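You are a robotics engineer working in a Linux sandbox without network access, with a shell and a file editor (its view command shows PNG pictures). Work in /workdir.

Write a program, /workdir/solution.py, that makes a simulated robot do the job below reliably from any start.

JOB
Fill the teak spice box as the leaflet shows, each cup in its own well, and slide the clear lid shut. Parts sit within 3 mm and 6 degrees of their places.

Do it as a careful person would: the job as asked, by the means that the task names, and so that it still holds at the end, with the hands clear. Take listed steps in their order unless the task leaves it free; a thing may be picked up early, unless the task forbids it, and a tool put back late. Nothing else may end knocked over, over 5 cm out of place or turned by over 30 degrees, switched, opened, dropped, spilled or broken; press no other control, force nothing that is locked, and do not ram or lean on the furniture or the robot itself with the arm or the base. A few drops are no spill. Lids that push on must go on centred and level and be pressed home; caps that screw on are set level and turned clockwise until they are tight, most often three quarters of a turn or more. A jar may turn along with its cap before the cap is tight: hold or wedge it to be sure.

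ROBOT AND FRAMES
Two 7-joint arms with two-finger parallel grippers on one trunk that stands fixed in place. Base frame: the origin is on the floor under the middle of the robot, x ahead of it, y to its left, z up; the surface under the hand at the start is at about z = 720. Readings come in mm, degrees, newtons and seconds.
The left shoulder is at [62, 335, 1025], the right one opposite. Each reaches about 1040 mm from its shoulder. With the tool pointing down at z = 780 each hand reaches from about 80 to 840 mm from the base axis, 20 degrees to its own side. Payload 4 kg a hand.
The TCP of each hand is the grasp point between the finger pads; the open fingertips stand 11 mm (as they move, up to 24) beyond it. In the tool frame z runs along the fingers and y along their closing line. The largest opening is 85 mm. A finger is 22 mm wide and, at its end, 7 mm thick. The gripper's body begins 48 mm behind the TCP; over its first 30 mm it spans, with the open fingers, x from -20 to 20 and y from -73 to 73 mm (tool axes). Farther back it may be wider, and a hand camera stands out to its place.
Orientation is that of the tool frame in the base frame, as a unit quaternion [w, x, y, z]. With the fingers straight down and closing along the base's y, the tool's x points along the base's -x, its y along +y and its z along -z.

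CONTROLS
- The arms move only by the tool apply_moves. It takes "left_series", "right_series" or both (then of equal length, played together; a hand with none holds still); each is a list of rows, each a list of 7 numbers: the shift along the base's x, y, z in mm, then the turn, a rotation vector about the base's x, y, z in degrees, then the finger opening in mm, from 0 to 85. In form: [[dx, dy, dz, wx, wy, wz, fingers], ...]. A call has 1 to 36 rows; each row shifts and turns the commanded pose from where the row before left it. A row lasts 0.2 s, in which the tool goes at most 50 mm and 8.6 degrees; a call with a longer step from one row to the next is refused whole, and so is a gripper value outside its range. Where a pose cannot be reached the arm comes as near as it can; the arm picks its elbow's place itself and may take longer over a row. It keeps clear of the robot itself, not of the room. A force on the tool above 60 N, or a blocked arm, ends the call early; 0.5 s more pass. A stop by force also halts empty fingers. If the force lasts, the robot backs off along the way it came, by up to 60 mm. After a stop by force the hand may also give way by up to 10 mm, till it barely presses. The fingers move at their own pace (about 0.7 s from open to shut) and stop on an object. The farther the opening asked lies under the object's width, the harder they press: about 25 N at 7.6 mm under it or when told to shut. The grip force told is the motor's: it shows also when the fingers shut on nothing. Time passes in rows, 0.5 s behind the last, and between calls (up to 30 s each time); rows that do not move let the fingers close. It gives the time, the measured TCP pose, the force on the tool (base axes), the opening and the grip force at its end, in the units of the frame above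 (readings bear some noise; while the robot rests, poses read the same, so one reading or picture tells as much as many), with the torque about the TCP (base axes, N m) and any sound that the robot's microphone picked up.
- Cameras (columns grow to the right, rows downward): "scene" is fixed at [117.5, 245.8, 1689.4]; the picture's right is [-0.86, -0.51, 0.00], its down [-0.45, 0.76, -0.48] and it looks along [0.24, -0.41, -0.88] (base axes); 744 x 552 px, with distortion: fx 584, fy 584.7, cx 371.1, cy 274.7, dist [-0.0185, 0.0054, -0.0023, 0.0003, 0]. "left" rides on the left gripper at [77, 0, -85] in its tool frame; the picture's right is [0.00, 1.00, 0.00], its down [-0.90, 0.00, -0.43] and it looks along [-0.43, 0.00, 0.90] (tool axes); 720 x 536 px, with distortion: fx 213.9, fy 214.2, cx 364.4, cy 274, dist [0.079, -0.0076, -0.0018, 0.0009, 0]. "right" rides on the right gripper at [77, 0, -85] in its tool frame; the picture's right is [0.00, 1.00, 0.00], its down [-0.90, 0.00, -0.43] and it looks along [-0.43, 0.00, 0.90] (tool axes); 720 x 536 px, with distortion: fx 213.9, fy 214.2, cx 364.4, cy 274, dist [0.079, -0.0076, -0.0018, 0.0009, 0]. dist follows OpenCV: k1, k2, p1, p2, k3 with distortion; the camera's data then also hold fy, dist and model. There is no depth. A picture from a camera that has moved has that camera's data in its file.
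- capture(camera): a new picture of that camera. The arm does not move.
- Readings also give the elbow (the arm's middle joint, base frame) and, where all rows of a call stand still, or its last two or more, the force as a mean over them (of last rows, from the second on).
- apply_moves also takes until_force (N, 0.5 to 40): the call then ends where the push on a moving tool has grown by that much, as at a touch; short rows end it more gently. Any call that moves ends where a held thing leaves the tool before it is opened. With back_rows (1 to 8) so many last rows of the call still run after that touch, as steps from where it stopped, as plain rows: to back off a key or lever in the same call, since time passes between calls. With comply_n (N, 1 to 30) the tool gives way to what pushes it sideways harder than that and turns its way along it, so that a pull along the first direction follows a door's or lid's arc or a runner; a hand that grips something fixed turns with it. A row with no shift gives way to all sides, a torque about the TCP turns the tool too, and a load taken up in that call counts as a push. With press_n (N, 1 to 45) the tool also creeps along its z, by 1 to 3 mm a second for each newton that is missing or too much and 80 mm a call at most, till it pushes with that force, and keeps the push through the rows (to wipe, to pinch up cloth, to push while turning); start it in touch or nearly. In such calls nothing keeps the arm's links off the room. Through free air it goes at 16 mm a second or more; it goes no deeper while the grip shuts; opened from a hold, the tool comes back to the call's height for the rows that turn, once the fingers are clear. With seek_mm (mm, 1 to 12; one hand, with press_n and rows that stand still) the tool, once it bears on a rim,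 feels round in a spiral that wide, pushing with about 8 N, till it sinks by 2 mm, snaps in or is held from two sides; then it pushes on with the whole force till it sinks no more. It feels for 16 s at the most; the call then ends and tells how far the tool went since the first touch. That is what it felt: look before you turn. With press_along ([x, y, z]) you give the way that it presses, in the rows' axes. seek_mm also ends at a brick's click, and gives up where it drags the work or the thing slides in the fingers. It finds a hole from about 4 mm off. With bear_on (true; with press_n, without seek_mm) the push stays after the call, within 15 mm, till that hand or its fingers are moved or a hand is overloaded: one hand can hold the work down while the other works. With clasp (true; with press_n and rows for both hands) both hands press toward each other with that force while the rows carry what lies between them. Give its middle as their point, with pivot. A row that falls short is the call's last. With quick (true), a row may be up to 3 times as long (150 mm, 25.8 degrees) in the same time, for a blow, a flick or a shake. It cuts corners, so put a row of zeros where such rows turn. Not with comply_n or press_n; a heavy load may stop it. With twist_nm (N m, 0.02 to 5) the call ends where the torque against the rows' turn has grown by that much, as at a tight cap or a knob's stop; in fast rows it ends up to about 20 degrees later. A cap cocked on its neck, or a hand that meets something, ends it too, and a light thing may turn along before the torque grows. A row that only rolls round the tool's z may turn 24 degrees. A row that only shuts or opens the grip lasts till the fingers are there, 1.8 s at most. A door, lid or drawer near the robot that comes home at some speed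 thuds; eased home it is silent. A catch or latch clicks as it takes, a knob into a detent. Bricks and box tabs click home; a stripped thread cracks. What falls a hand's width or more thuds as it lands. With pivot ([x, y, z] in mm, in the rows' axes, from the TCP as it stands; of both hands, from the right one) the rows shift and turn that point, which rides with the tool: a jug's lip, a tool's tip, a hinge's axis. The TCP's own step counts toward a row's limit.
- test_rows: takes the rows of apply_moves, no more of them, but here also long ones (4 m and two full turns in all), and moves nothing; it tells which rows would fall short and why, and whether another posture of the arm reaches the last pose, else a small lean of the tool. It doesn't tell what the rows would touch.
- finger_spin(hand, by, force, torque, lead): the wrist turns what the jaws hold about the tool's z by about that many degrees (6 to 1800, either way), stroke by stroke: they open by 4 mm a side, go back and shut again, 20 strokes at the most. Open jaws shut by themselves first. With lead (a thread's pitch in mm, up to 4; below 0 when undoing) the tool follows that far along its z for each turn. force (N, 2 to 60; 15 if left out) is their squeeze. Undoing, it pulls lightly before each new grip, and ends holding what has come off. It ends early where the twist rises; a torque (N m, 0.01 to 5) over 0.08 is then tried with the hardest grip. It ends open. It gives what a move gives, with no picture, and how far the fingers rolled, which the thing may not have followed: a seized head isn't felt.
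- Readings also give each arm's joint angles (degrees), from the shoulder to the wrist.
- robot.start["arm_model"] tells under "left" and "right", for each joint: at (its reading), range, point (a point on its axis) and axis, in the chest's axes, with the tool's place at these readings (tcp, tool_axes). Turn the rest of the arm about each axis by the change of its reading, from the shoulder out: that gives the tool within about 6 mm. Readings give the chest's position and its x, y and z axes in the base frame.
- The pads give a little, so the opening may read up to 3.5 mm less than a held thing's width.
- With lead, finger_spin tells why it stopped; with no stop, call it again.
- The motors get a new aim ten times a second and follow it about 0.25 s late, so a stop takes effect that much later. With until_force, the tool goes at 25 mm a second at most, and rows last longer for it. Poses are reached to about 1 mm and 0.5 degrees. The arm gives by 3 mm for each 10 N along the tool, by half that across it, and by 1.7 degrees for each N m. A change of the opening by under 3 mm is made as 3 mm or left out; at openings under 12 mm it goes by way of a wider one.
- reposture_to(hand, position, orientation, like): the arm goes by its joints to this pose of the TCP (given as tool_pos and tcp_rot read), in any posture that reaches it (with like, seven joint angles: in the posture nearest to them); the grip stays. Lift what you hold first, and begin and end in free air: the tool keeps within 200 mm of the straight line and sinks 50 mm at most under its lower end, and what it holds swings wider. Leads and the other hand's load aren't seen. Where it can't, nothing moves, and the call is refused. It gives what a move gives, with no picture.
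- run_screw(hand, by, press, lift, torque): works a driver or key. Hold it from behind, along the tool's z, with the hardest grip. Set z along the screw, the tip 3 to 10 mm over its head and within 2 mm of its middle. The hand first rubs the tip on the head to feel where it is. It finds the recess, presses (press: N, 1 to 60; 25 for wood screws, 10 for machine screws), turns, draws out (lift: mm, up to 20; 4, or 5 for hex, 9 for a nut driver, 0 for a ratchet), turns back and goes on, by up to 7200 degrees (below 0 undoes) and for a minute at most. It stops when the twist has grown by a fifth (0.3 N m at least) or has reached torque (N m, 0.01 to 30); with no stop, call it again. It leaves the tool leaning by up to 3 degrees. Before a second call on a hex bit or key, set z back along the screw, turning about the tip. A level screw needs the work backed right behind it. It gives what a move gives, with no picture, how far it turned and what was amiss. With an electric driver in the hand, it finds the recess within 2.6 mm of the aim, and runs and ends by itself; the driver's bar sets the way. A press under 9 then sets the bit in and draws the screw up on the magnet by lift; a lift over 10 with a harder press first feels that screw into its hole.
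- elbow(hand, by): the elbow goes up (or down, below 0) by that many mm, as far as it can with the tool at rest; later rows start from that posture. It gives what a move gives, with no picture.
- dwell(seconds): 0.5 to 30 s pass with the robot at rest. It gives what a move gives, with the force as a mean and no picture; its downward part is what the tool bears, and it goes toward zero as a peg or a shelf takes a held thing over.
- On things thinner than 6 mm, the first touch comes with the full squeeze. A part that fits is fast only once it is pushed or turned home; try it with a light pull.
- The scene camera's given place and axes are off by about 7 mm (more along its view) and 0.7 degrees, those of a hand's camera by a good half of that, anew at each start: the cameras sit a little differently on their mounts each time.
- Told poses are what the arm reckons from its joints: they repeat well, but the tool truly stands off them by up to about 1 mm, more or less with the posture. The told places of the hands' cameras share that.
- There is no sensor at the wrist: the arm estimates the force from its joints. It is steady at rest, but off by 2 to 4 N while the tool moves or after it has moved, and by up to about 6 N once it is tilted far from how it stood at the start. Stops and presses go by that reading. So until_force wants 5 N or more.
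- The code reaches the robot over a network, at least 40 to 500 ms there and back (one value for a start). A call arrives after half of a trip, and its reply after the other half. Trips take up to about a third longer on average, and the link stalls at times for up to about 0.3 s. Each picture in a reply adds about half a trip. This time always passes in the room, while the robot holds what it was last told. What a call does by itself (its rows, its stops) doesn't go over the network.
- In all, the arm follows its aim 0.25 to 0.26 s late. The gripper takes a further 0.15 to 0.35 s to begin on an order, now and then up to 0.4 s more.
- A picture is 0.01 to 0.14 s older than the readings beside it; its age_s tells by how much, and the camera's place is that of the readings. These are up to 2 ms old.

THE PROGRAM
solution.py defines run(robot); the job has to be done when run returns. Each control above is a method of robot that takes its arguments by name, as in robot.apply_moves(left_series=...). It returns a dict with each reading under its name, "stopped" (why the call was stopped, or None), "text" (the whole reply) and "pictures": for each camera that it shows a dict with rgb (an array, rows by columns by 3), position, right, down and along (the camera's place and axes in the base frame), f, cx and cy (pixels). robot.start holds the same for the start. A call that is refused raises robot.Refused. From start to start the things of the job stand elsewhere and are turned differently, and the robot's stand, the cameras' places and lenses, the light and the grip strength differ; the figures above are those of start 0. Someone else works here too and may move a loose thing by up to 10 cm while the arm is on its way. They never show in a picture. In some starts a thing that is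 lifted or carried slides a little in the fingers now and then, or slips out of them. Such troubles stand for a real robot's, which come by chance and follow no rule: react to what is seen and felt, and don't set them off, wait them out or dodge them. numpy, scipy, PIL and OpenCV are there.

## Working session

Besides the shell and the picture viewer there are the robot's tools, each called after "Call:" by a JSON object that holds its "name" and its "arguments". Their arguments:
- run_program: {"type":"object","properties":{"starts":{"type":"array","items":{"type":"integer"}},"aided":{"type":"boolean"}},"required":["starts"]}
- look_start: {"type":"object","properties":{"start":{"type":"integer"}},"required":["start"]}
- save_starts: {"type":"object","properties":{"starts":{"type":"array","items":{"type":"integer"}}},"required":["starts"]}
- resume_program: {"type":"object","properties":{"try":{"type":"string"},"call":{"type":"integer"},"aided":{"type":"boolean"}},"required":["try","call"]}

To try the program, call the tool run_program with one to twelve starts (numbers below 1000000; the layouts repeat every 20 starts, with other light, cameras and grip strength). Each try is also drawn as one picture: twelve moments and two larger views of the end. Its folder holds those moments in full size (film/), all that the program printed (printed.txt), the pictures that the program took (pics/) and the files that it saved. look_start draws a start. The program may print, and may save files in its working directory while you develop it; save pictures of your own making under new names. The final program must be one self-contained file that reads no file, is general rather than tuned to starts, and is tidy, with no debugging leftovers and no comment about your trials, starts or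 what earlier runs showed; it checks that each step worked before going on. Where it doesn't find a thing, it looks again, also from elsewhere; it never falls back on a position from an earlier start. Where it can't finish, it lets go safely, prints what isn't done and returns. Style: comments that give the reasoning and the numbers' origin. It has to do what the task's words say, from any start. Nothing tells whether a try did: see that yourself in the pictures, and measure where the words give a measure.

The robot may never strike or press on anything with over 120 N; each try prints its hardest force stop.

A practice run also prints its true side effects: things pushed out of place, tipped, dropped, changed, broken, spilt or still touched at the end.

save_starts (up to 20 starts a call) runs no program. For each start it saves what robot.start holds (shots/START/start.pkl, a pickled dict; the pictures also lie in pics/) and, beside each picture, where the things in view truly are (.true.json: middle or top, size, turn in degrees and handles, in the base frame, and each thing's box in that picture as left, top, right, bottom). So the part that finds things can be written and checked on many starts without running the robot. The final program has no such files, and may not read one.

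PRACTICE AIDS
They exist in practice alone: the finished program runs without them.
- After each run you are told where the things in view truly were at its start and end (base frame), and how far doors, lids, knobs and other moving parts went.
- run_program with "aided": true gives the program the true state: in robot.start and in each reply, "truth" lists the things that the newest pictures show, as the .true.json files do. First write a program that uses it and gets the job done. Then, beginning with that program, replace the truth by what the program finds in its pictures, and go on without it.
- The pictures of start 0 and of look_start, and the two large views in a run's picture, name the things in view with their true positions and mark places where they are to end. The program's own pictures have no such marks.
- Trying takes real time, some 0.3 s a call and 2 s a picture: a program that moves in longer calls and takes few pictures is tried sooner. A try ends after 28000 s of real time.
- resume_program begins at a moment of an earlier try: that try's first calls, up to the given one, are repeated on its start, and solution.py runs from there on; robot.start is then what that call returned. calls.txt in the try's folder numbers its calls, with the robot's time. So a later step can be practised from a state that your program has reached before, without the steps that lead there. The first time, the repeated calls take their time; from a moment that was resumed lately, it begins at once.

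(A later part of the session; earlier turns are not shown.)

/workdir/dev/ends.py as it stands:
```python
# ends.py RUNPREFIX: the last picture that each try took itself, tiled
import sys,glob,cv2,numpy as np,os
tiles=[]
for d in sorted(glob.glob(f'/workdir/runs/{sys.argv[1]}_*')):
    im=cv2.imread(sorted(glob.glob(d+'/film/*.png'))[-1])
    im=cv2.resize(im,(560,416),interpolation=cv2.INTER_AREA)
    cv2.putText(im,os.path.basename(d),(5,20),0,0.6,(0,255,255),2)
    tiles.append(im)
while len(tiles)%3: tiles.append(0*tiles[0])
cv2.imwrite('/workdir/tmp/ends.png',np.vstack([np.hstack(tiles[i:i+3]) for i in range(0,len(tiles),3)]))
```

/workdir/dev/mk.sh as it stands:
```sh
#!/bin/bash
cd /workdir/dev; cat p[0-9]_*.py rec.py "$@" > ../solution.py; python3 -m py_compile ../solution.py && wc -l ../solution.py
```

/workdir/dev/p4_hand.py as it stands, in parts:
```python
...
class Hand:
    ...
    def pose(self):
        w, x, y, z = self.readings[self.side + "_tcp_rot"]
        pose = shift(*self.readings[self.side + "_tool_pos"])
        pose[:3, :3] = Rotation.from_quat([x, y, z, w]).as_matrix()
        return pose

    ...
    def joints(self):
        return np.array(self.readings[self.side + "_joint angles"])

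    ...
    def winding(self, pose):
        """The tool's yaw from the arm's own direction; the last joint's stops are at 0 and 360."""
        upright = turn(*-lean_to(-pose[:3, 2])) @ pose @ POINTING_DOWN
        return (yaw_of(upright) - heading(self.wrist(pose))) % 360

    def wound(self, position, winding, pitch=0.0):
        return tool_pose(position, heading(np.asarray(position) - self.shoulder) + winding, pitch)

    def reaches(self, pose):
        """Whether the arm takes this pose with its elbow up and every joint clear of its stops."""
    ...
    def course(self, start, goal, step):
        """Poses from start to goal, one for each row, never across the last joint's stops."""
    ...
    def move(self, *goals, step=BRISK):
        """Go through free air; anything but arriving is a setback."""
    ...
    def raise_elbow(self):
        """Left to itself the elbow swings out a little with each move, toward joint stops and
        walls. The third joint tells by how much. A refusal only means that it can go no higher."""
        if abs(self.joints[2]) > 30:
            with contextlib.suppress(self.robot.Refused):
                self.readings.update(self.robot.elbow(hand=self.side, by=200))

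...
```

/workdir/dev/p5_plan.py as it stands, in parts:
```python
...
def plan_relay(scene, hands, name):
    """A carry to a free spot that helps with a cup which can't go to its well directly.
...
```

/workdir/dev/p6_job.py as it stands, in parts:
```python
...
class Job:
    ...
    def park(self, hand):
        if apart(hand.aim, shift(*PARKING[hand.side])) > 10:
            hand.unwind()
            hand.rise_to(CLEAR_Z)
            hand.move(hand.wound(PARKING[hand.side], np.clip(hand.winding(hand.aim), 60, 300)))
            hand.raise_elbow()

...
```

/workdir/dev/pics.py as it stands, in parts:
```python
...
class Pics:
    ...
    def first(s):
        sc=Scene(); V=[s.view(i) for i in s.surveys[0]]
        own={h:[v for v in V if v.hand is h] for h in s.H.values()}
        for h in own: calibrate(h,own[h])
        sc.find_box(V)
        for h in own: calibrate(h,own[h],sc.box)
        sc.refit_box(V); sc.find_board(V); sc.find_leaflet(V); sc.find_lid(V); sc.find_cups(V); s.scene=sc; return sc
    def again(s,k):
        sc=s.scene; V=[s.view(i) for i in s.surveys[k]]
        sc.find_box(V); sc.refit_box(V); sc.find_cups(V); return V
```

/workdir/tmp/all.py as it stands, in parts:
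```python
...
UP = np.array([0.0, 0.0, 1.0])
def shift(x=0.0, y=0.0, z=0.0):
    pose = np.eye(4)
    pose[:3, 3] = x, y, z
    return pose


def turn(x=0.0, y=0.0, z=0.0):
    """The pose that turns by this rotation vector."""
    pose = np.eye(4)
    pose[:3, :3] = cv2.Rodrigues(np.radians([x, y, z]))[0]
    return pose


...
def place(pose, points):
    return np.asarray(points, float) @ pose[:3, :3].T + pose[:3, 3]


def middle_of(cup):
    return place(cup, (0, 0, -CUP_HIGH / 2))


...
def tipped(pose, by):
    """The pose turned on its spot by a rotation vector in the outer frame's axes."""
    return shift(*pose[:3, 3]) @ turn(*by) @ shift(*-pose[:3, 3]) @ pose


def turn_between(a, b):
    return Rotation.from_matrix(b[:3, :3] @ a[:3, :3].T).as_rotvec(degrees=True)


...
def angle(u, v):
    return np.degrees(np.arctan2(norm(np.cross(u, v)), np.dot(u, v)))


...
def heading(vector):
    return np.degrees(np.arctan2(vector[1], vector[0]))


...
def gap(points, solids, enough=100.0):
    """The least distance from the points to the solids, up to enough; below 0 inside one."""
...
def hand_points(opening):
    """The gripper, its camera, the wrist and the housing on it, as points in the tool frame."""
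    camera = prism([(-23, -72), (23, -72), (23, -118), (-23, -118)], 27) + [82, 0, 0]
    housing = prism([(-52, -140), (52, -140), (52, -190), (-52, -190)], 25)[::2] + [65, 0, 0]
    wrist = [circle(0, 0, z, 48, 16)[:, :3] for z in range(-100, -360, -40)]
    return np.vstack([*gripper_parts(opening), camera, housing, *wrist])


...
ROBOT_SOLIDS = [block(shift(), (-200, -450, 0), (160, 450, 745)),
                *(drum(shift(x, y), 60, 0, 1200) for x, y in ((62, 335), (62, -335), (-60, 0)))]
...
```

```bash
cd /workdir/dev; cat > t64.py <<'EOF'
import numpy as np
W=[(-96,32),(-32,32),(32,32),(96,32),(-96,-32),(-32,-32),(32,-32),(96,-32),(4.5,0)]
E={
227:((436,-114,-85),(436,-114,-85),[(460,-15),(466,-80),(471,-142),(477,-206),(396,-21),(401,-86),(407,-149),(413,-212),(437,-118)],-85),
228:((402,-204,-93),(402,-204,-93),[(440,-110),(436,-174),(431,-239),(429,-302),(375,-107),(372,-170),(368,-234),(365,-298),(402,-209)],-93),
229:((458,-133,-85),(459,-132,-85),[(482,-34),(488,-98),(493,-162),(499,-226),(419,-40),(425,-104),(431,-168),(437,-231),(460,-137)],95),
230:((453,-181,-91),(453,-180,-91),[(486,-85),(486,-149),(484,-213),(483,-277),(423,-83),(421,-148),(420,-212),(420,-276),(452,-185)],-91),
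231:((470,-142,22),(471,-141,24),[(370,-151),(428,-125),(487,-98),(546,-72),(396,-209),(454,-183),(514,-156),(573,-131),(476,-139)],24),
232:((456,-228,17),(455,-227,19),[(353,-229),(413,-207),(473,-186),(535,-164),(374,-290),(434,-268),(496,-246),(556,-225),(459,-225)],-161),
233:((436,-179,-169),(439,-177,-166),[(540,-184),(478,-200),(414,-215),(353,-231),(525,-123),(461,-138),(399,-153),(337,-168),(434,-178)],14),
234:((420,-148,-87),(421,-148,-87),[(447,-51),(450,-114),(455,-178),(457,-242),(383,-53),(387,-118),(390,-181),(394,-245),(422,-152)],-87),
235:((432,-143,139),(432,-144,139),[(484,-231),(435,-189),(387,-146),(338,-105),(526,-184),(478,-141),(429,-98),(381,-57),(428,-141)],139),
236:((459,-136,-84),(459,-136,-84),[(480,-37),(488,-100),(494,-164),(500,-227),(416,-44),(424,-107),(430,-172),(437,-234),(460,-140)],96),
237:((473,-134,-172),(473,-134,-171),[(573,-149),(510,-161),(446,-170),(382,-180),(562,-87),(499,-98),(435,-108),(372,-118),(468,-134)],-171),
238:((470,-95,178),(468,-95,176),[(562,-135),(497,-130),(433,-126),(369,-121),(566,-71),(503,-67),(438,-61),(374,-56),(463,-96)],176),
239:((421,-153,-97),(421,-153,-97),[(464,-61),(457,-126),(449,-189),(443,-252),(400,-54),(393,-118),(386,-182),(379,-244),(421,-158)],-97),
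240:((398,-269,-96),(398,-269,-96),[(439,-177),(433,-240),(428,-303),(420,-368),(376,-170),(369,-234),(362,-297),(356,-362),(398,-273)],84)}
for n,(b0,b,P,ly) in E.items():
    a=np.radians(b[2]); R=np.array([[np.cos(a),-np.sin(a)],[np.sin(a),np.cos(a)]])
    d=np.linalg.norm((np.array(P)-b[:2])@R-W,axis=1)
    print(n,'worst cup %.1f mm, lid %.1f mm, %d deg; box moved %.1f mm, %d deg'%(d[:8].max(),d[8],(ly-b[2]+90)%180-90,np.hypot(b[0]-b0[0],b[1]-b0[1]),b[2]-b0[2]))
EOF
python3 t64.py; python3 ends.py 037; cp ../tmp/ends.png ../tmp/ends37.png; python3 ends.py 038; cp ../tmp/ends.png ../tmp/ends38.png; cp ../solution.py ../tmp/solution_037.py
```

```text
227 worst cup 1.1 mm, lid 0.8 mm, 0 deg; box moved 0.0 mm, 0 deg
228 worst cup 1.9 mm, lid 0.6 mm, 0 deg; box moved 0.0 mm, 0 deg
229 worst cup 1.7 mm, lid 0.8 mm, 0 deg; box moved 1.4 mm, 0 deg
230 worst cup 0.9 mm, lid 1.0 mm, 0 deg; box moved 1.0 mm, 0 deg
231 worst cup 1.4 mm, lid 0.9 mm, 0 deg; box moved 1.4 mm, 2 deg
232 worst cup 1.9 mm, lid 0.6 mm, 0 deg; box moved 1.4 mm, 2 deg
233 worst cup 1.9 mm, lid 0.6 mm, 0 deg; box moved 3.6 mm, 3 deg
234 worst cup 1.3 mm, lid 0.9 mm, 0 deg; box moved 1.0 mm, 0 deg
235 worst cup 1.3 mm, lid 0.6 mm, 0 deg; box moved 1.0 mm, 0 deg
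236 worst cup 1.4 mm, lid 0.7 mm, 0 deg; box moved 0.0 mm, 0 deg
237 worst cup 1.6 mm, lid 0.9 mm, 0 deg; box moved 0.0 mm, 1 deg
238 worst cup 1.9 mm, lid 1.4 mm, 0 deg; box moved 2.0 mm, -2 deg
239 worst cup 1.9 mm, lid 0.8 mm, 0 deg; box moved 0.0 mm, 0 deg
240 worst cup 1.9 mm, lid 0.7 mm, 0 deg; box moved 0.0 mm, 0 deg
```

View /workdir/tmp/ends37.png

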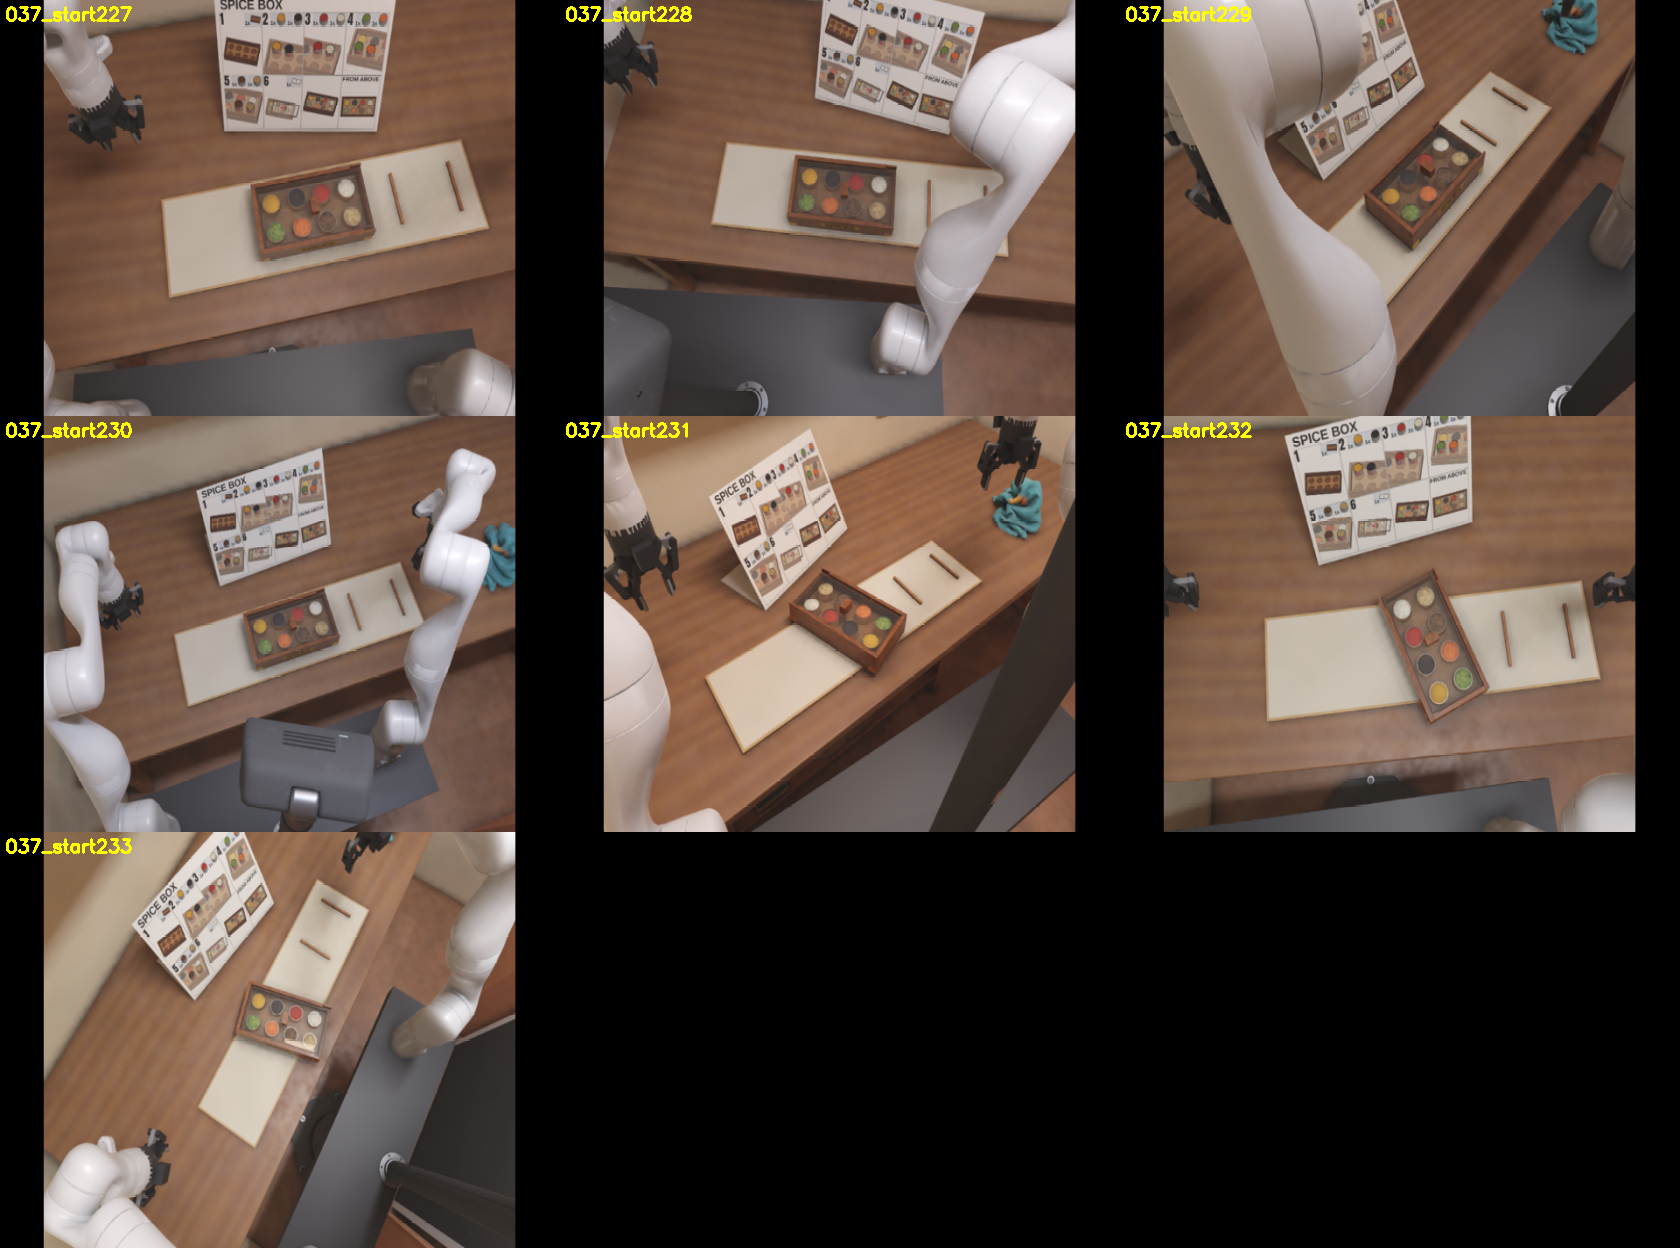

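View /workdir/tmp/ends38.png

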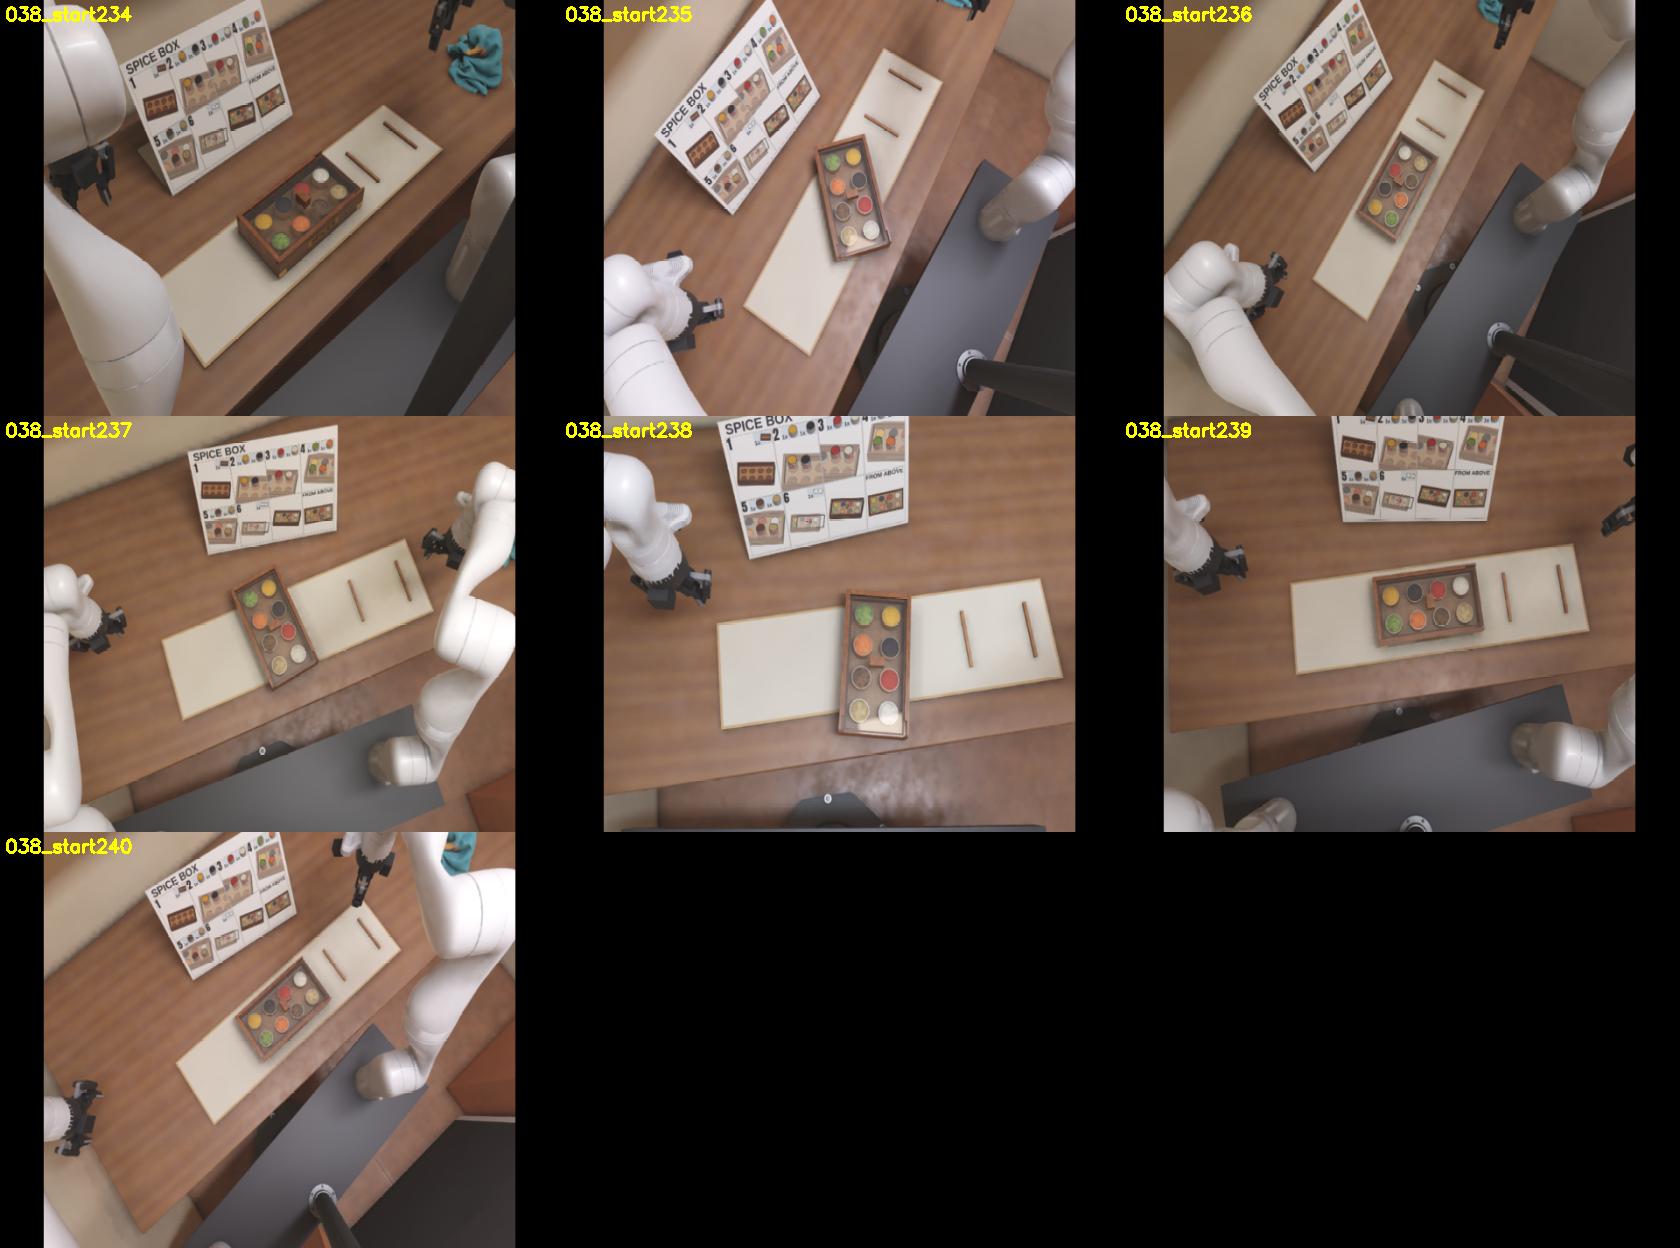

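Call:
{"name": "run_program", "arguments": {"starts": [222,241,242,243,244,245,246]}}

```text
start 222: the program ran to its end; ended at 397 s after 215 calls; force stops 0; side effects: none; picture: runs/039_start222/film.png
truly, at the start (base frame, mm): teak spice box middle [474.0, -170.0, 759.0], turned -85.0 degrees; turmeric cup middle [318.0, -146.0, 738.0], turned 134.0 degrees; mustard cup middle [475.0, 184.0, 747.0], turned -79.0 degrees; chilli cup middle [462.0, 92.0, 747.0], turned 153.0 degrees; urad cup middle [623.0, -107.0, 738.0], turned -19.0 degrees; fennel cup middle [310.0, 201.0, 742.0], turned -32.0 degrees; lentil cup middle [344.0, -63.0, 744.0], turned -84.0 degrees; cumin cup middle [572.0, 118.0, 744.0], turned 49.0 degrees; coriander cup middle [388.0, 61.0, 747.0], turned 178.0 degrees; clear sliding lid middle [584.0, -499.0, 747.0], turned -110.0 degrees; spice box board middle [477.0, -205.0, 728.0], turned -85.0 degrees; spice box leaflet middle [809.0, -161.0, 853.0], turned -86.0 degrees
truly, at the end (base frame, mm): teak spice box middle [475.0, -170.0, 759.0], turned -85.0 degrees; turmeric cup middle [499.0, -71.0, 755.0], turned 139.0 degrees; mustard cup middle [504.0, -135.0, 755.0], turned -88.0 degrees; chilli cup middle [510.0, -199.0, 755.0], turned -173.0 degrees; urad cup middle [515.0, -263.0, 755.0], turned 1.0 degrees; fennel cup middle [434.0, -78.0, 755.0], turned -42.0 degrees; lentil cup middle [440.0, -141.0, 755.0], turned -51.0 degrees; cumin cup middle [446.0, -205.0, 755.0], turned 38.0 degrees; coriander cup middle [452.0, -268.0, 755.0], turned 167.0 degrees; clear sliding lid middle [476.0, -174.0, 789.0], turned -85.0 degrees
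All eight cups are in their wells and the lid is shut.

start 241: the program ran to its end; ended at 399 s after 224 calls; force stops 0; side effects: none; picture: runs/039_start241/film.png
truly, at the start (base frame, mm): teak spice box middle [402.0, -222.0, 759.0], turned -178.0 degrees; turmeric cup middle [425.0, -84.0, 747.0], turned -116.0 degrees; mustard cup middle [528.0, 130.0, 747.0], turned -94.0 degrees; chilli cup middle [462.0, 145.0, 747.0], turned 4.0 degrees; urad cup middle [607.0, 91.0, 738.0], turned 142.0 degrees; fennel cup middle [515.0, 41.0, 747.0], turned -16.0 degrees; lentil cup middle [445.0, -14.0, 747.0], turned -94.0 degrees; cumin cup middle [367.0, 57.0, 747.0], turned -10.0 degrees; coriander cup middle [330.0, 133.0, 743.0], turned 115.0 degrees; clear sliding lid middle [476.0, -492.0, 746.0], turned 162.0 degrees; spice box board middle [427.0, -245.0, 728.0], turned -94.0 degrees; spice box leaflet middle [769.0, -187.0, 853.0], turned -95.0 degrees
truly, at the end (base frame, mm): teak spice box middle [402.0, -223.0, 759.0], turned -178.0 degrees; turmeric cup middle [499.0, -251.0, 755.0], turned -128.0 degrees; mustard cup middle [435.0, -254.0, 755.0], turned -122.0 degrees; chilli cup middle [371.0, -256.0, 755.0], turned -39.0 degrees; urad cup middle [307.0, -259.0, 755.0], turned 114.0 degrees; fennel cup middle [496.0, -187.0, 755.0], turned -29.0 degrees; lentil cup middle [432.0, -190.0, 755.0], turned -107.0 degrees; cumin cup middle [368.0, -192.0, 755.0], turned -24.0 degrees; coriander cup middle [304.0, -195.0, 755.0], turned 58.0 degrees; clear sliding lid middle [397.0, -224.0, 789.0], turned 2.0 degrees; spice box board middle [427.0, -245.0, 728.0], turned -94.0 degrees
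All eight cups are in their wells and the lid is shut.

start 242: the program ran to its end; ended at 358 s after 204 calls; force stops 0; side effects: none; picture: runs/039_start242/film.png
truly, at the start (base frame, mm): teak spice box middle [474.0, -170.0, 759.0], turned -85.0 degrees; turmeric cup middle [318.0, -146.0, 738.0], turned 134.0 degrees; mustard cup middle [475.0, 184.0, 747.0], turned -79.0 degrees; chilli cup middle [462.0, 92.0, 747.0], turned 153.0 degrees; urad cup middle [623.0, -107.0, 738.0], turned -19.0 degrees; fennel cup middle [310.0, 201.0, 742.0], turned -32.0 degrees; lentil cup middle [344.0, -63.0, 744.0], turned -84.0 degrees; cumin cup middle [572.0, 118.0, 744.0], turned 49.0 degrees; coriander cup middle [388.0, 61.0, 747.0], turned 178.0 degrees; clear sliding lid middle [584.0, -499.0, 747.0], turned -110.0 degrees; spice box board middle [477.0, -205.0, 728.0], turned -85.0 degrees; spice box leaflet middle [809.0, -161.0, 853.0], turned -86.0 degrees
truly, at the end (base frame, mm): teak spice box middle [475.0, -170.0, 759.0], turned -85.0 degrees; turmeric cup middle [498.0, -72.0, 755.0], turned 139.0 degrees; mustard cup middle [504.0, -135.0, 755.0], turned -104.0 degrees; chilli cup middle [509.0, -200.0, 755.0], turned -172.0 degrees; urad cup middle [515.0, -263.0, 755.0], turned 2.0 degrees; fennel cup middle [434.0, -77.0, 755.0], turned -48.0 degrees; lentil cup middle [441.0, -141.0, 755.0], turned -65.0 degrees; cumin cup middle [445.0, -205.0, 755.0], turned 38.0 degrees; coriander cup middle [451.0, -269.0, 755.0], turned 168.0 degrees; clear sliding lid middle [476.0, -174.0, 789.0], turned -85.0 degrees
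All eight cups are in their wells and the lid is shut.

start 243: the program ran to its end; ended at 464 s after 257 calls; force stops 0; side effects: none; picture: runs/039_start243/film.png
truly, at the start (base frame, mm): teak spice box middle [451.0, -159.0, 759.0], turned -85.0 degrees; turmeric cup middle [395.0, 50.0, 747.0], turned 62.0 degrees; mustard cup middle [508.0, 230.0, 745.0], turned -74.0 degrees; chilli cup middle [501.0, 110.0, 747.0], turned -27.0 degrees; urad cup middle [608.0, -17.0, 738.0], turned 142.0 degrees; fennel cup middle [374.0, 195.0, 747.0], turned -103.0 degrees; lentil cup middle [283.0, -60.0, 738.0], turned -177.0 degrees; cumin cup middle [268.0, 201.0, 738.0], turned 162.0 degrees; coriander cup middle [428.0, 134.0, 747.0], turned 2.0 degrees; clear sliding lid middle [543.0, -459.0, 748.0], turned -42.0 degrees; spice box board middle [454.0, -194.0, 728.0], turned -85.0 degrees; spice box leaflet middle [790.0, -31.0, 853.0], turned -87.0 degrees
truly, at the end (base frame, mm): teak spice box middle [452.0, -159.0, 759.0], turned -85.0 degrees; turmeric cup middle [475.0, -61.0, 755.0], turned 52.0 degrees; mustard cup middle [481.0, -125.0, 755.0], turned -116.0 degrees; chilli cup middle [485.0, -189.0, 755.0], turned -36.0 degrees; urad cup middle [492.0, -252.0, 755.0], turned 147.0 degrees; fennel cup middle [411.0, -66.0, 755.0], turned -160.0 degrees; lentil cup middle [418.0, -130.0, 755.0], turned 158.0 degrees; cumin cup middle [422.0, -194.0, 755.0], turned 152.0 degrees; coriander cup middle [428.0, -257.0, 755.0], turned -38.0 degrees; clear sliding lid middle [452.0, -164.0, 789.0], turned -85.0 degrees
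Setback: the cup is not where it was. Looking again.
All eight cups are in their wells and the lid is shut.

start 244: the program ran to its end; ended at 510 s after 280 calls; force stops 0; side effects: none; picture: runs/039_start244/film.png
truly, at the start (base frame, mm): teak spice box middle [409.0, -286.0, 759.0], turned 173.0 degrees; turmeric cup middle [270.0, 15.0, 738.0], turned -35.0 degrees; mustard cup middle [544.0, 88.0, 747.0], turned 173.0 degrees; chilli cup middle [475.0, 7.0, 747.0], turned -138.0 degrees; urad cup middle [593.0, -131.0, 738.0], turned -70.0 degrees; fennel cup middle [375.0, -6.0, 747.0], turned 174.0 degrees; lentil cup middle [336.0, -97.0, 747.0], turned 171.0 degrees; cumin cup middle [567.0, 5.0, 743.0], turned -159.0 degrees; coriander cup middle [338.0, 86.0, 747.0], turned 20.0 degrees; clear sliding lid middle [331.0, -602.0, 747.0], turned -74.0 degrees; spice box board middle [424.0, -298.0, 728.0], turned -93.0 degrees; spice box leaflet middle [781.0, -195.0, 853.0], turned -80.0 degrees
truly, at the end (base frame, mm): teak spice box middle [410.0, -286.0, 759.0], turned 172.0 degrees; turmeric cup middle [501.0, -333.0, 755.0], turned -68.0 degrees; mustard cup middle [437.0, -323.0, 755.0], turned 155.0 degrees; chilli cup middle [373.0, -314.0, 755.0], turned -147.0 degrees; urad cup middle [310.0, -304.0, 755.0], turned -95.0 degrees; fennel cup middle [511.0, -270.0, 755.0], turned 150.0 degrees; lentil cup middle [447.0, -260.0, 755.0], turned 180.0 degrees; cumin cup middle [382.0, -251.0, 755.0], turned -139.0 degrees; coriander cup middle [320.0, -240.0, 755.0], turned 6.0 degrees; clear sliding lid middle [406.0, -286.0, 789.0], turned 172.0 degrees; spice box board middle [424.0, -298.0, 728.0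], turned -93.0 degrees
Setback: the box does not turn freely. Looking again.
All eight cups are in their wells and the lid is shut.

start 245: the program ran to its end; ended at 2882 s after 1106 calls; force stops 0; side effects: none; picture: runs/039_start245/film.png
truly, at the start (base frame, mm): teak spice box middle [449.0, -90.0, 759.0], turned -89.0 degrees; turmeric cup middle [285.0, 95.0, 738.0], turned 23.0 degrees; mustard cup middle [439.0, 187.0, 747.0], turned 18.0 degrees; chilli cup middle [283.0, 202.0, 738.0], turned 49.0 degrees; urad cup middle [570.0, -103.0, 744.0], turned 8.0 degrees; fennel cup middle [371.0, 256.0, 747.0], turned -89.0 degrees; lentil cup middle [272.0, -77.0, 738.0], turned -171.0 degrees; cumin cup middle [516.0, 183.0, 747.0], turned -89.0 degrees; coriander cup middle [443.0, 257.0, 747.0], turned -89.0 degrees; clear sliding lid middle [380.0, -417.0, 747.0], turned 70.0 degrees; spice box board middle [449.0, -125.0, 728.0], turned -89.0 degrees; spice box leaflet middle [781.0, -264.0, 853.0], turned -96.0 degrees
truly, at the end (base frame, mm): teak spice box middle [449.0, -90.0, 759.0], turned -89.0 degrees; turmeric cup middle [479.0, 6.0, 755.0], turned 157.0 degrees; mustard cup middle [480.0, -58.0, 755.0], turned 17.0 degrees; chilli cup middle [482.0, -122.0, 755.0], turned 20.0 degrees; urad cup middle [481.0, -185.0, 755.0], turned 25.0 degrees; fennel cup middle [415.0, 6.0, 755.0], turned -120.0 degrees; lentil cup middle [417.0, -58.0, 755.0], turned -140.0 degrees; cumin cup middle [417.0, -123.0, 755.0], turned -103.0 degrees; coriander cup middle [418.0, -187.0, 755.0], turned -132.0 degrees; clear sliding lid middle [448.0, -94.0, 789.0], turned 91.0 degrees; small teal t-shirt middle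 [488.0, -907.0, 755.0], its own corners (two of the hem, then the upper outer ends) [[414.0, -905.0, 722.0], [479.0, -900.0, 721.0], [544.0, -995.0, 721.0], [429.0, -824.0, 721.0]], the middle of its top edge [579.0, -925.0, 722.0], 21% lying open
Setback: the cup is not where it was. Looking again.
Setback: the right hand did not arrive: stopped in row 11 (right hand): the held thing left the tool; the commanded pose is now the measured one. Looking again.
Setback: the right hand fell short. Looking again.
Setback: the right hand fell short. Looking again.
Setback: the right hand fell short. Looking again.
Setback: the right hand fell short. Looking again.
Setback: the right hand fell short. Looking again.
Setback: the right hand fell short. Looking again.
Setback: the right hand fell short. Looking again.
Setback: the right hand fell short. Looking again.
Setback: the right hand did not arrive: stopped in row 23 (right hand): the arm was blocked (arm near the robot's body); the commanded pose is now the measured one. Looking again.
Setback: the right hand fell short. Looking again.
Setback: the right hand fell short. Looking again.
Setback: the right hand fell short. Looking again.
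Setback: the right hand fell short. Looking again.
Setback: the right hand did not arrive: stopped in row 24 (right hand): the arm was blocked (arm near the robot's body); the commanded pose is now the measured one. Looking again.
Setback: the right hand fell short. Looking again.
All eight cups are in their wells and the lid is shut.

start 246: the program ran to its end; ended at 369 s after 217 calls; force stops 0; side effects: none; picture: runs/039_start246/film.png
truly, at the start (base frame, mm): teak spice box middle [391.0, -200.0, 759.0], turned -93.0 degrees; turmeric cup middle [302.0, 14.0, 747.0], turned -21.0 degrees; mustard cup middle [471.0, 180.0, 745.0], turned 167.0 degrees; chilli cup middle [403.0, 72.0, 747.0], turned -93.0 degrees; urad cup middle [528.0, -304.0, 738.0], turned -1.0 degrees; fennel cup middle [300.0, 89.0, 747.0], turned -33.0 degrees; lentil cup middle [221.0, -123.0, 738.0], turned -166.0 degrees; cumin cup middle [470.0, 92.0, 747.0], turned 59.0 degrees; coriander cup middle [392.0, 135.0, 747.0], turned -169.0 degrees; clear sliding lid middle [326.0, -488.0, 746.0], turned -9.0 degrees; spice box board middle [389.0, -235.0, 728.0], turned -93.0 degrees; spice box leaflet middle [746.0, -221.0, 853.0], turned -91.0 degrees
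truly, at the end (base frame, mm): teak spice box middle [391.0, -200.0, 759.0], turned -93.0 degrees; turmeric cup middle [428.0, -105.0, 755.0], turned -39.0 degrees; mustard cup middle [423.0, -170.0, 755.0], turned 135.0 degrees; chilli cup middle [421.0, -233.0, 755.0], turned -95.0 degrees; urad cup middle [418.0, -297.0, 755.0], turned 27.0 degrees; fennel cup middle [363.0, -102.0, 755.0], turned -51.0 degrees; lentil cup middle [361.0, -166.0, 755.0], turned -138.0 degrees; cumin cup middle [357.0, -230.0, 755.0], turned 57.0 degrees; coriander cup middle [354.0, -294.0, 755.0], turned 159.0 degrees; clear sliding lid middle [390.0, -204.0, 789.0], turned 87.0 degrees; spice box board middle [389.0, -235.0, 728.0], turned -93.0 degrees
All eight cups are in their wells and the lid is shut.
```

View /workdir/runs/039_start245/film.png

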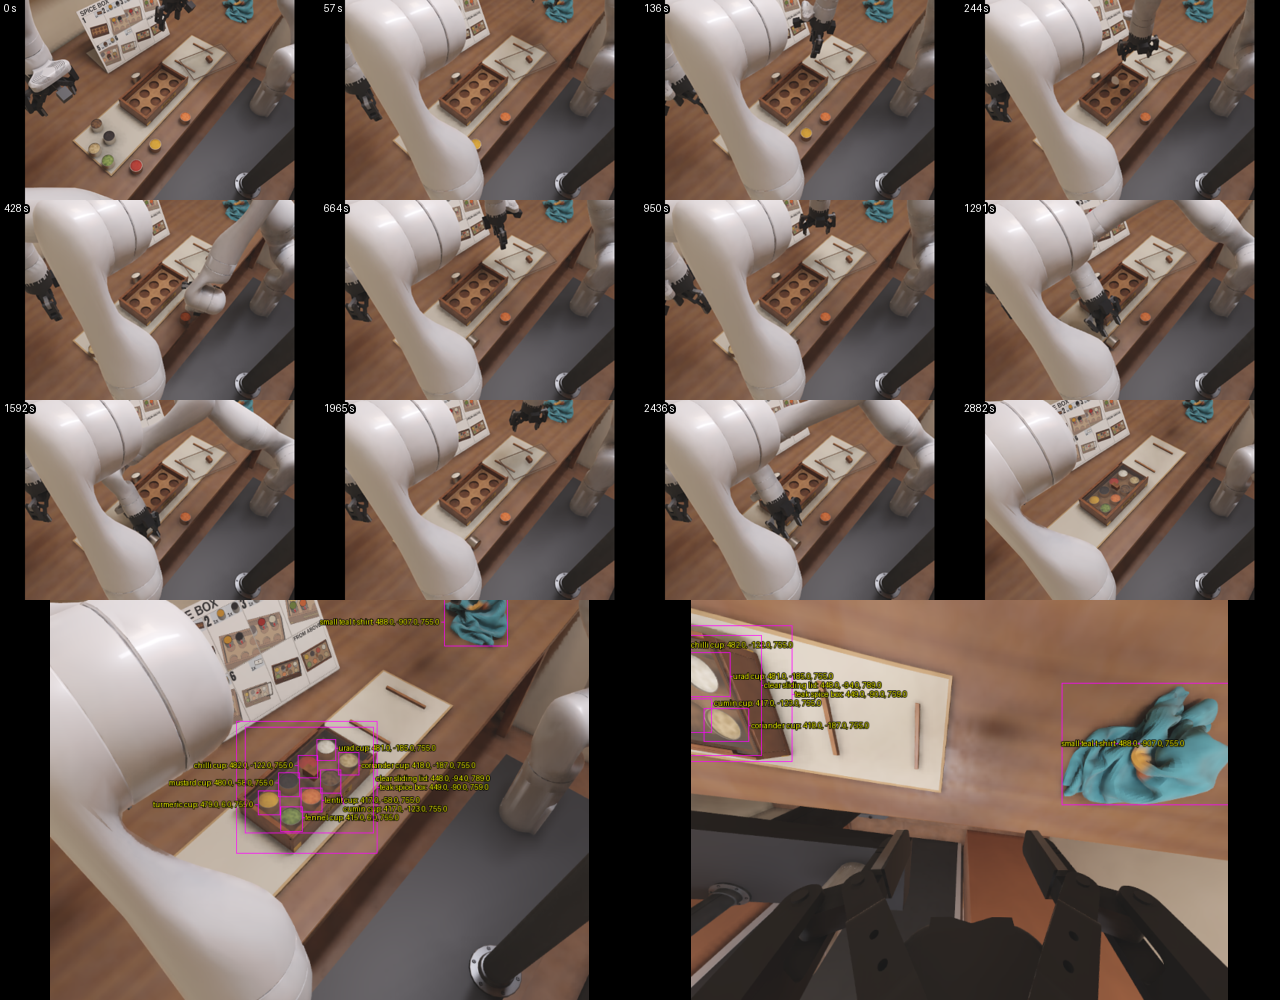

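Call:
{"name": "save_starts", "arguments": {"starts": [244,245]}}

```text
shots/244: start.pkl, pics/000_scene.true.json, pics/000_right.true.json, pics/000_left.true.json
shots/245: start.pkl, pics/000_scene.true.json, pics/000_right.true.json, pics/000_left.true.json
```

```bash
cd /workdir/dev; cat calls.py; ls ../runs/039_start245 ../runs/039_start245/film; python3 - <<'EOF'
import glob,json,os,numpy as np
d='/workdir/runs/039_start245'
L=[l.split() for l in open(d+'/calls.txt')]
print(L[:3])
s=''
for l in L:
    try: s+={'apply_moves':'m','capture':'C','elbow':'e'}.get(l[3],'?')
    except: pass
for i in range(0,len(s),100): print(i+1,s[i:i+100])
EOF
```

```text
from off import *
d=glob.glob('/workdir/runs/'+sys.argv[1]+'*')[-1]; log=rec(d); a,b=int(sys.argv[2]),int(sys.argv[3])
for i,(n,k,o) in enumerate(log):
    if a<=i<=b:
        if n=='capture': print(i,'capture',k['camera']); continue
        s='left' if 'left_series' in k or k.get('hand')=='left' else 'right'
        if s+'_tool_pos' not in o: print(i,n,o.get('text')); continue
        print(i,n[:5],s[0],len(k.get(s+'_series',[])),{x:k[x] for x in k if 'series' not in x} or '','t',o['time_s'],np.round(o[s+'_tool_pos'],1),'q',np.round(o[s+'_joint angles']).astype(int),'el',np.round(o[s+'_elbow']).astype(int),'F',np.round(o[s+'_ft_force'],1),'op',o[s+'_opening'],o['stopped'] or '')
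../runs/039_start245:
calls.txt
film
film.png
pics
printed.txt
solution.py

../runs/039_start245/film:
00_0s.png
01_57s.png
02_136s.png
03_244s.png
04_428s.png
05_664s.png
06_950s.png
07_1291s.png
08_1592s.png
09_1965s.png
10_2436s.png
11_2882s.png
[['1', '3.7', 's', 'apply_moves'], ['2', '6.1', 's', 'elbow'], ['3', '8.3', 's', 'elbow']]
1 meemCmCemCmCmmCmCmCmCmCmCmCmCmmmmmmemCmmCmCmCmmmCemmCmCemmCmCmmCmmCmCmmmmmmmmmmmmCemCemCmCmmmCmCmCem
101 CmCmmCmemCmCmmmmmmmmmmmmmmmCmCemCmCmeemmCemCmmCemCmmCmCmmCmCmmmmmmmmmmmmmmmmemmCmmCmmCmCmemmmCemCmCe
201 mCmCmmCmCmCmmmmmmmmmmmmmmmmmmmmmmmCmCemmCmCmmmCemmCmCmmCmCmCmmCmCmmmmmmmmmmmmmmmmmmmmmmmCmmCmCmmCmmm
301 CemCmCmCmCmCmCmCmmmmmmmmmmmmmmmmmmmmmmCmCemCmCmemmCemCmCemCmCmmCmCmCmmmmmmmmmmmmmmmmmmmmmmmCmCemCmCm
401 mmCemmCmCmmCmCmCmmCmCmmmmmmmmmmmmmmmmmmmmmmmCmmCmCmmCmmCemCmCemCmCmCmmCmCmmmmmmmmmmmmmmmmmmmmmCmCemC
501 mCmmmCemCmCemCmCmmCmCmmCmmmmmmmmmmmmmmmmmmmmmmCemmCemCmCmmmmCemCmCmmCmCmCmCmCmmmmmmmmmmmmmmmmmmmmmmm
601 CmmCmCmCmmmCemCmmCemmCmCmCmmCmCmmmmmmmmmmmmmmmmmCmmCemCmCmemmCemCmmCemmCmCmCmmCmCmmmmmmmmmmmmmmmmmmm
701 memmCmCemCmCmmmCemCmCmCmCmCmCmCmmmmmmmmmmmmmmmmmmmmmmCmCmCmCmmmCemCmCmCmCmCmmCmCmmmmmmmmmmmmmmmmmmmm
801 mCmCemCmCmemmCemCmCemCmCmmCmCmCmmmmmmmmmmmmmmmmmmmmmmmCemCemCmCmmmCemCmCmCmCmCmCmCmmmmmmmmmmmmmmmmmm
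901 mCmCmCmCmmmCmCmCmCmCmCmemCmCmmmmmmCmmCmmCmCmCmmmmmmCmmCmmCmmmmCmCmmmmmCmmCmmCmmCmCmmmmmCmmCmmCmmmmCm
1001 CmmmmmCmmCmmmCmmCmCmmmmmCmmCmmmCmCmCmmmmmCmmCmmCmCmmCmmmmmmCmmCmmCmmmmmCmCmmCmCmmmmmmCmCmCmCmCmCmmmm
1101 mCmCmm
```

```bash
cd /workdir/dev; cat > t65.py <<'EOF'
from pics import *
import off, io
off._LOGF=io.StringIO()
P=Pics('039_start245'); print(len(P.surveys),[g[0] for g in P.surveys])
sc=P.first()
def info(h,pose):
    wrist, upper, fore = h.wrist(pose), h.upper_arm, h.forearm
    cosine = (fore ** 2 + wrist @ wrist - upper ** 2) / (2 * fore * norm(wrist))
    forearm = turn(z=heading(wrist)) @ turn(y=angle(UP, wrist) + np.degrees(np.arccos(min(cosine,1)))); tool = inv(forearm) @ pose
    w=wrist+h.shoulder
    return 'wrist',w.round(),'elbow',(w-fore*forearm[:3,2]).round(),np.round([norm(wrist),heading(tool[:3, 2]), angle(UP, tool[:3, 2]), heading(tool[2]),h.winding(pose),angle(UP,-pose[:3,2])]),h.reaches(pose)
out=[]
for k in (2,3,4):
    V=P.again(k); c=sc.cups['turmeric']; print(k,middle_of(c),c[:3,2])
    hands=[P.H['right'],P.H['left']]
    n,ca,g=plan_relay(sc,hands,'turmeric')
    t=ca.pick@ca.hold
    print(n,ca.hand.side,ca.cost,g[:3,3]); print('  above',*info(ca.hand,shift(z=105)@t)); print('  grasp',*info(ca.hand,t)); print('  put',*info(ca.hand,g@ca.spin@ca.hold))
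    out.append((t,g@ca.spin@ca.hold))
pickle.dump(out,open('/workdir/tmp/p245.pkl','wb'))
EOF
python3 t65.py
```

```text
19 [7, 50, 103, 156, 213, 273, 331, 384, 440, 494, 546, 600, 656, 706, 763, 813, 863, 917, 965]
2 [ 486.29 -122.04  763.88] [ 0.49  0.25 -0.83]
turmeric left 5.245845143940814 [ 290. -180.  756.]
  above wrist [ 323. -205. 1145.] elbow [ 200.   44. 1293.] [614.  37.  67.  95. 259.  33.] True
  grasp wrist [ 323. -205. 1040.] elbow [ 217.   11. 1242.] [602.  41.  58. 103. 259.  33.] True
  put wrist [ 290. -180. 1070.] elbow [ 194.   31. 1282.] [566.  -0.  47.   6. 186.   0.] True
3 [ 289.04 -179.79  738.  ] [ 0. -0. -1.]
turmeric right 56.16006082723156 [308.  80. 742.]
  above wrist [ 175.   18. 1076.] elbow [ 136.  -99. 1365.] [375. -37.  62.  19. 228.  45.] True
  grasp wrist [175.  18. 971.] elbow [ 163.  -19. 1283.] [376. -44.  50.   7. 228.  45.] True
  put wrist [ 57. 139. 962.] elbow [  57.   19. 1253.] [ 478.  -59.   56. -133.   96.   47.] True
4 [302.36  84.67 742.  ] [ 1.  0. -0.]
turmeric right 21.413666365172052 [290.  80. 756.]
  above wrist [ 467.   85. 1126.] elbow [ 282. -105. 1296.] [595.  21.  80. -38. 134.  30.] True
  grasp wrist [ 467.   85. 1021.] elbow [ 310.  -76. 1241.] [586.  22.  69. -33. 134.  30.] True
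  put wrist [ 48. 220. 902.] elbow [  51.   59. 1173.] [ 568.  -49.   78. -153.   59.   60.] True
```

```bash
cd /workdir/dev; cat > x_near.py <<'EOF'

def run(robot):
    import pickle
    job = Job(robot)
    for h in job.hands:
        job.park(h)
    rng = np.random.default_rng(int(job.left.joints[0]*10))
    out = []
    for hand in job.hands:
        hand.move(hand.wound((450, 0, 930), 180))
        hand.raise_elbow()
        n = 0
        while n < 500:
            pos = (rng.uniform(220, 620), rng.uniform(-480, 300), rng.uniform(745, 880))
            lean = rng.uniform(10, 62); az = rng.uniform(0, 2 * np.pi)
            pose = tipped(hand.wound(pos, rng.uniform(30, 330)), (lean * np.cos(az), lean * np.sin(az), 0))
            w = pose[:3, 3] - hand.wrist_back * pose[:3, 2]
            if not hand.reaches(pose) or (w[0] > 280 and rng.random() < 0.7):
                continue
            if gap(place(pose, hand_points(58)), ROBOT_SOLIDS + hand.other_parked) < 0.5:
                continue
            n += 1
            way = [hand.aim] + hand.course(hand.aim, pose, 25)
            way = [way[int(round(i))] for i in np.linspace(0, len(way) - 1, 13)]
            rows = [[*map(float, (*(b - a)[:3, 3], *turn_between(a, b), 60))] for a, b in zip(way, way[1:])]
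            r = robot.test_rows(**{hand.side + '_series': rows})
            out.append((hand.side, pose, r['text'], way))
        job.park(hand)
    pickle.dump(out, open('near.pkl', 'wb'))
EOF
./mk.sh x_near.py
```

```text
1927 ../solution.py
```

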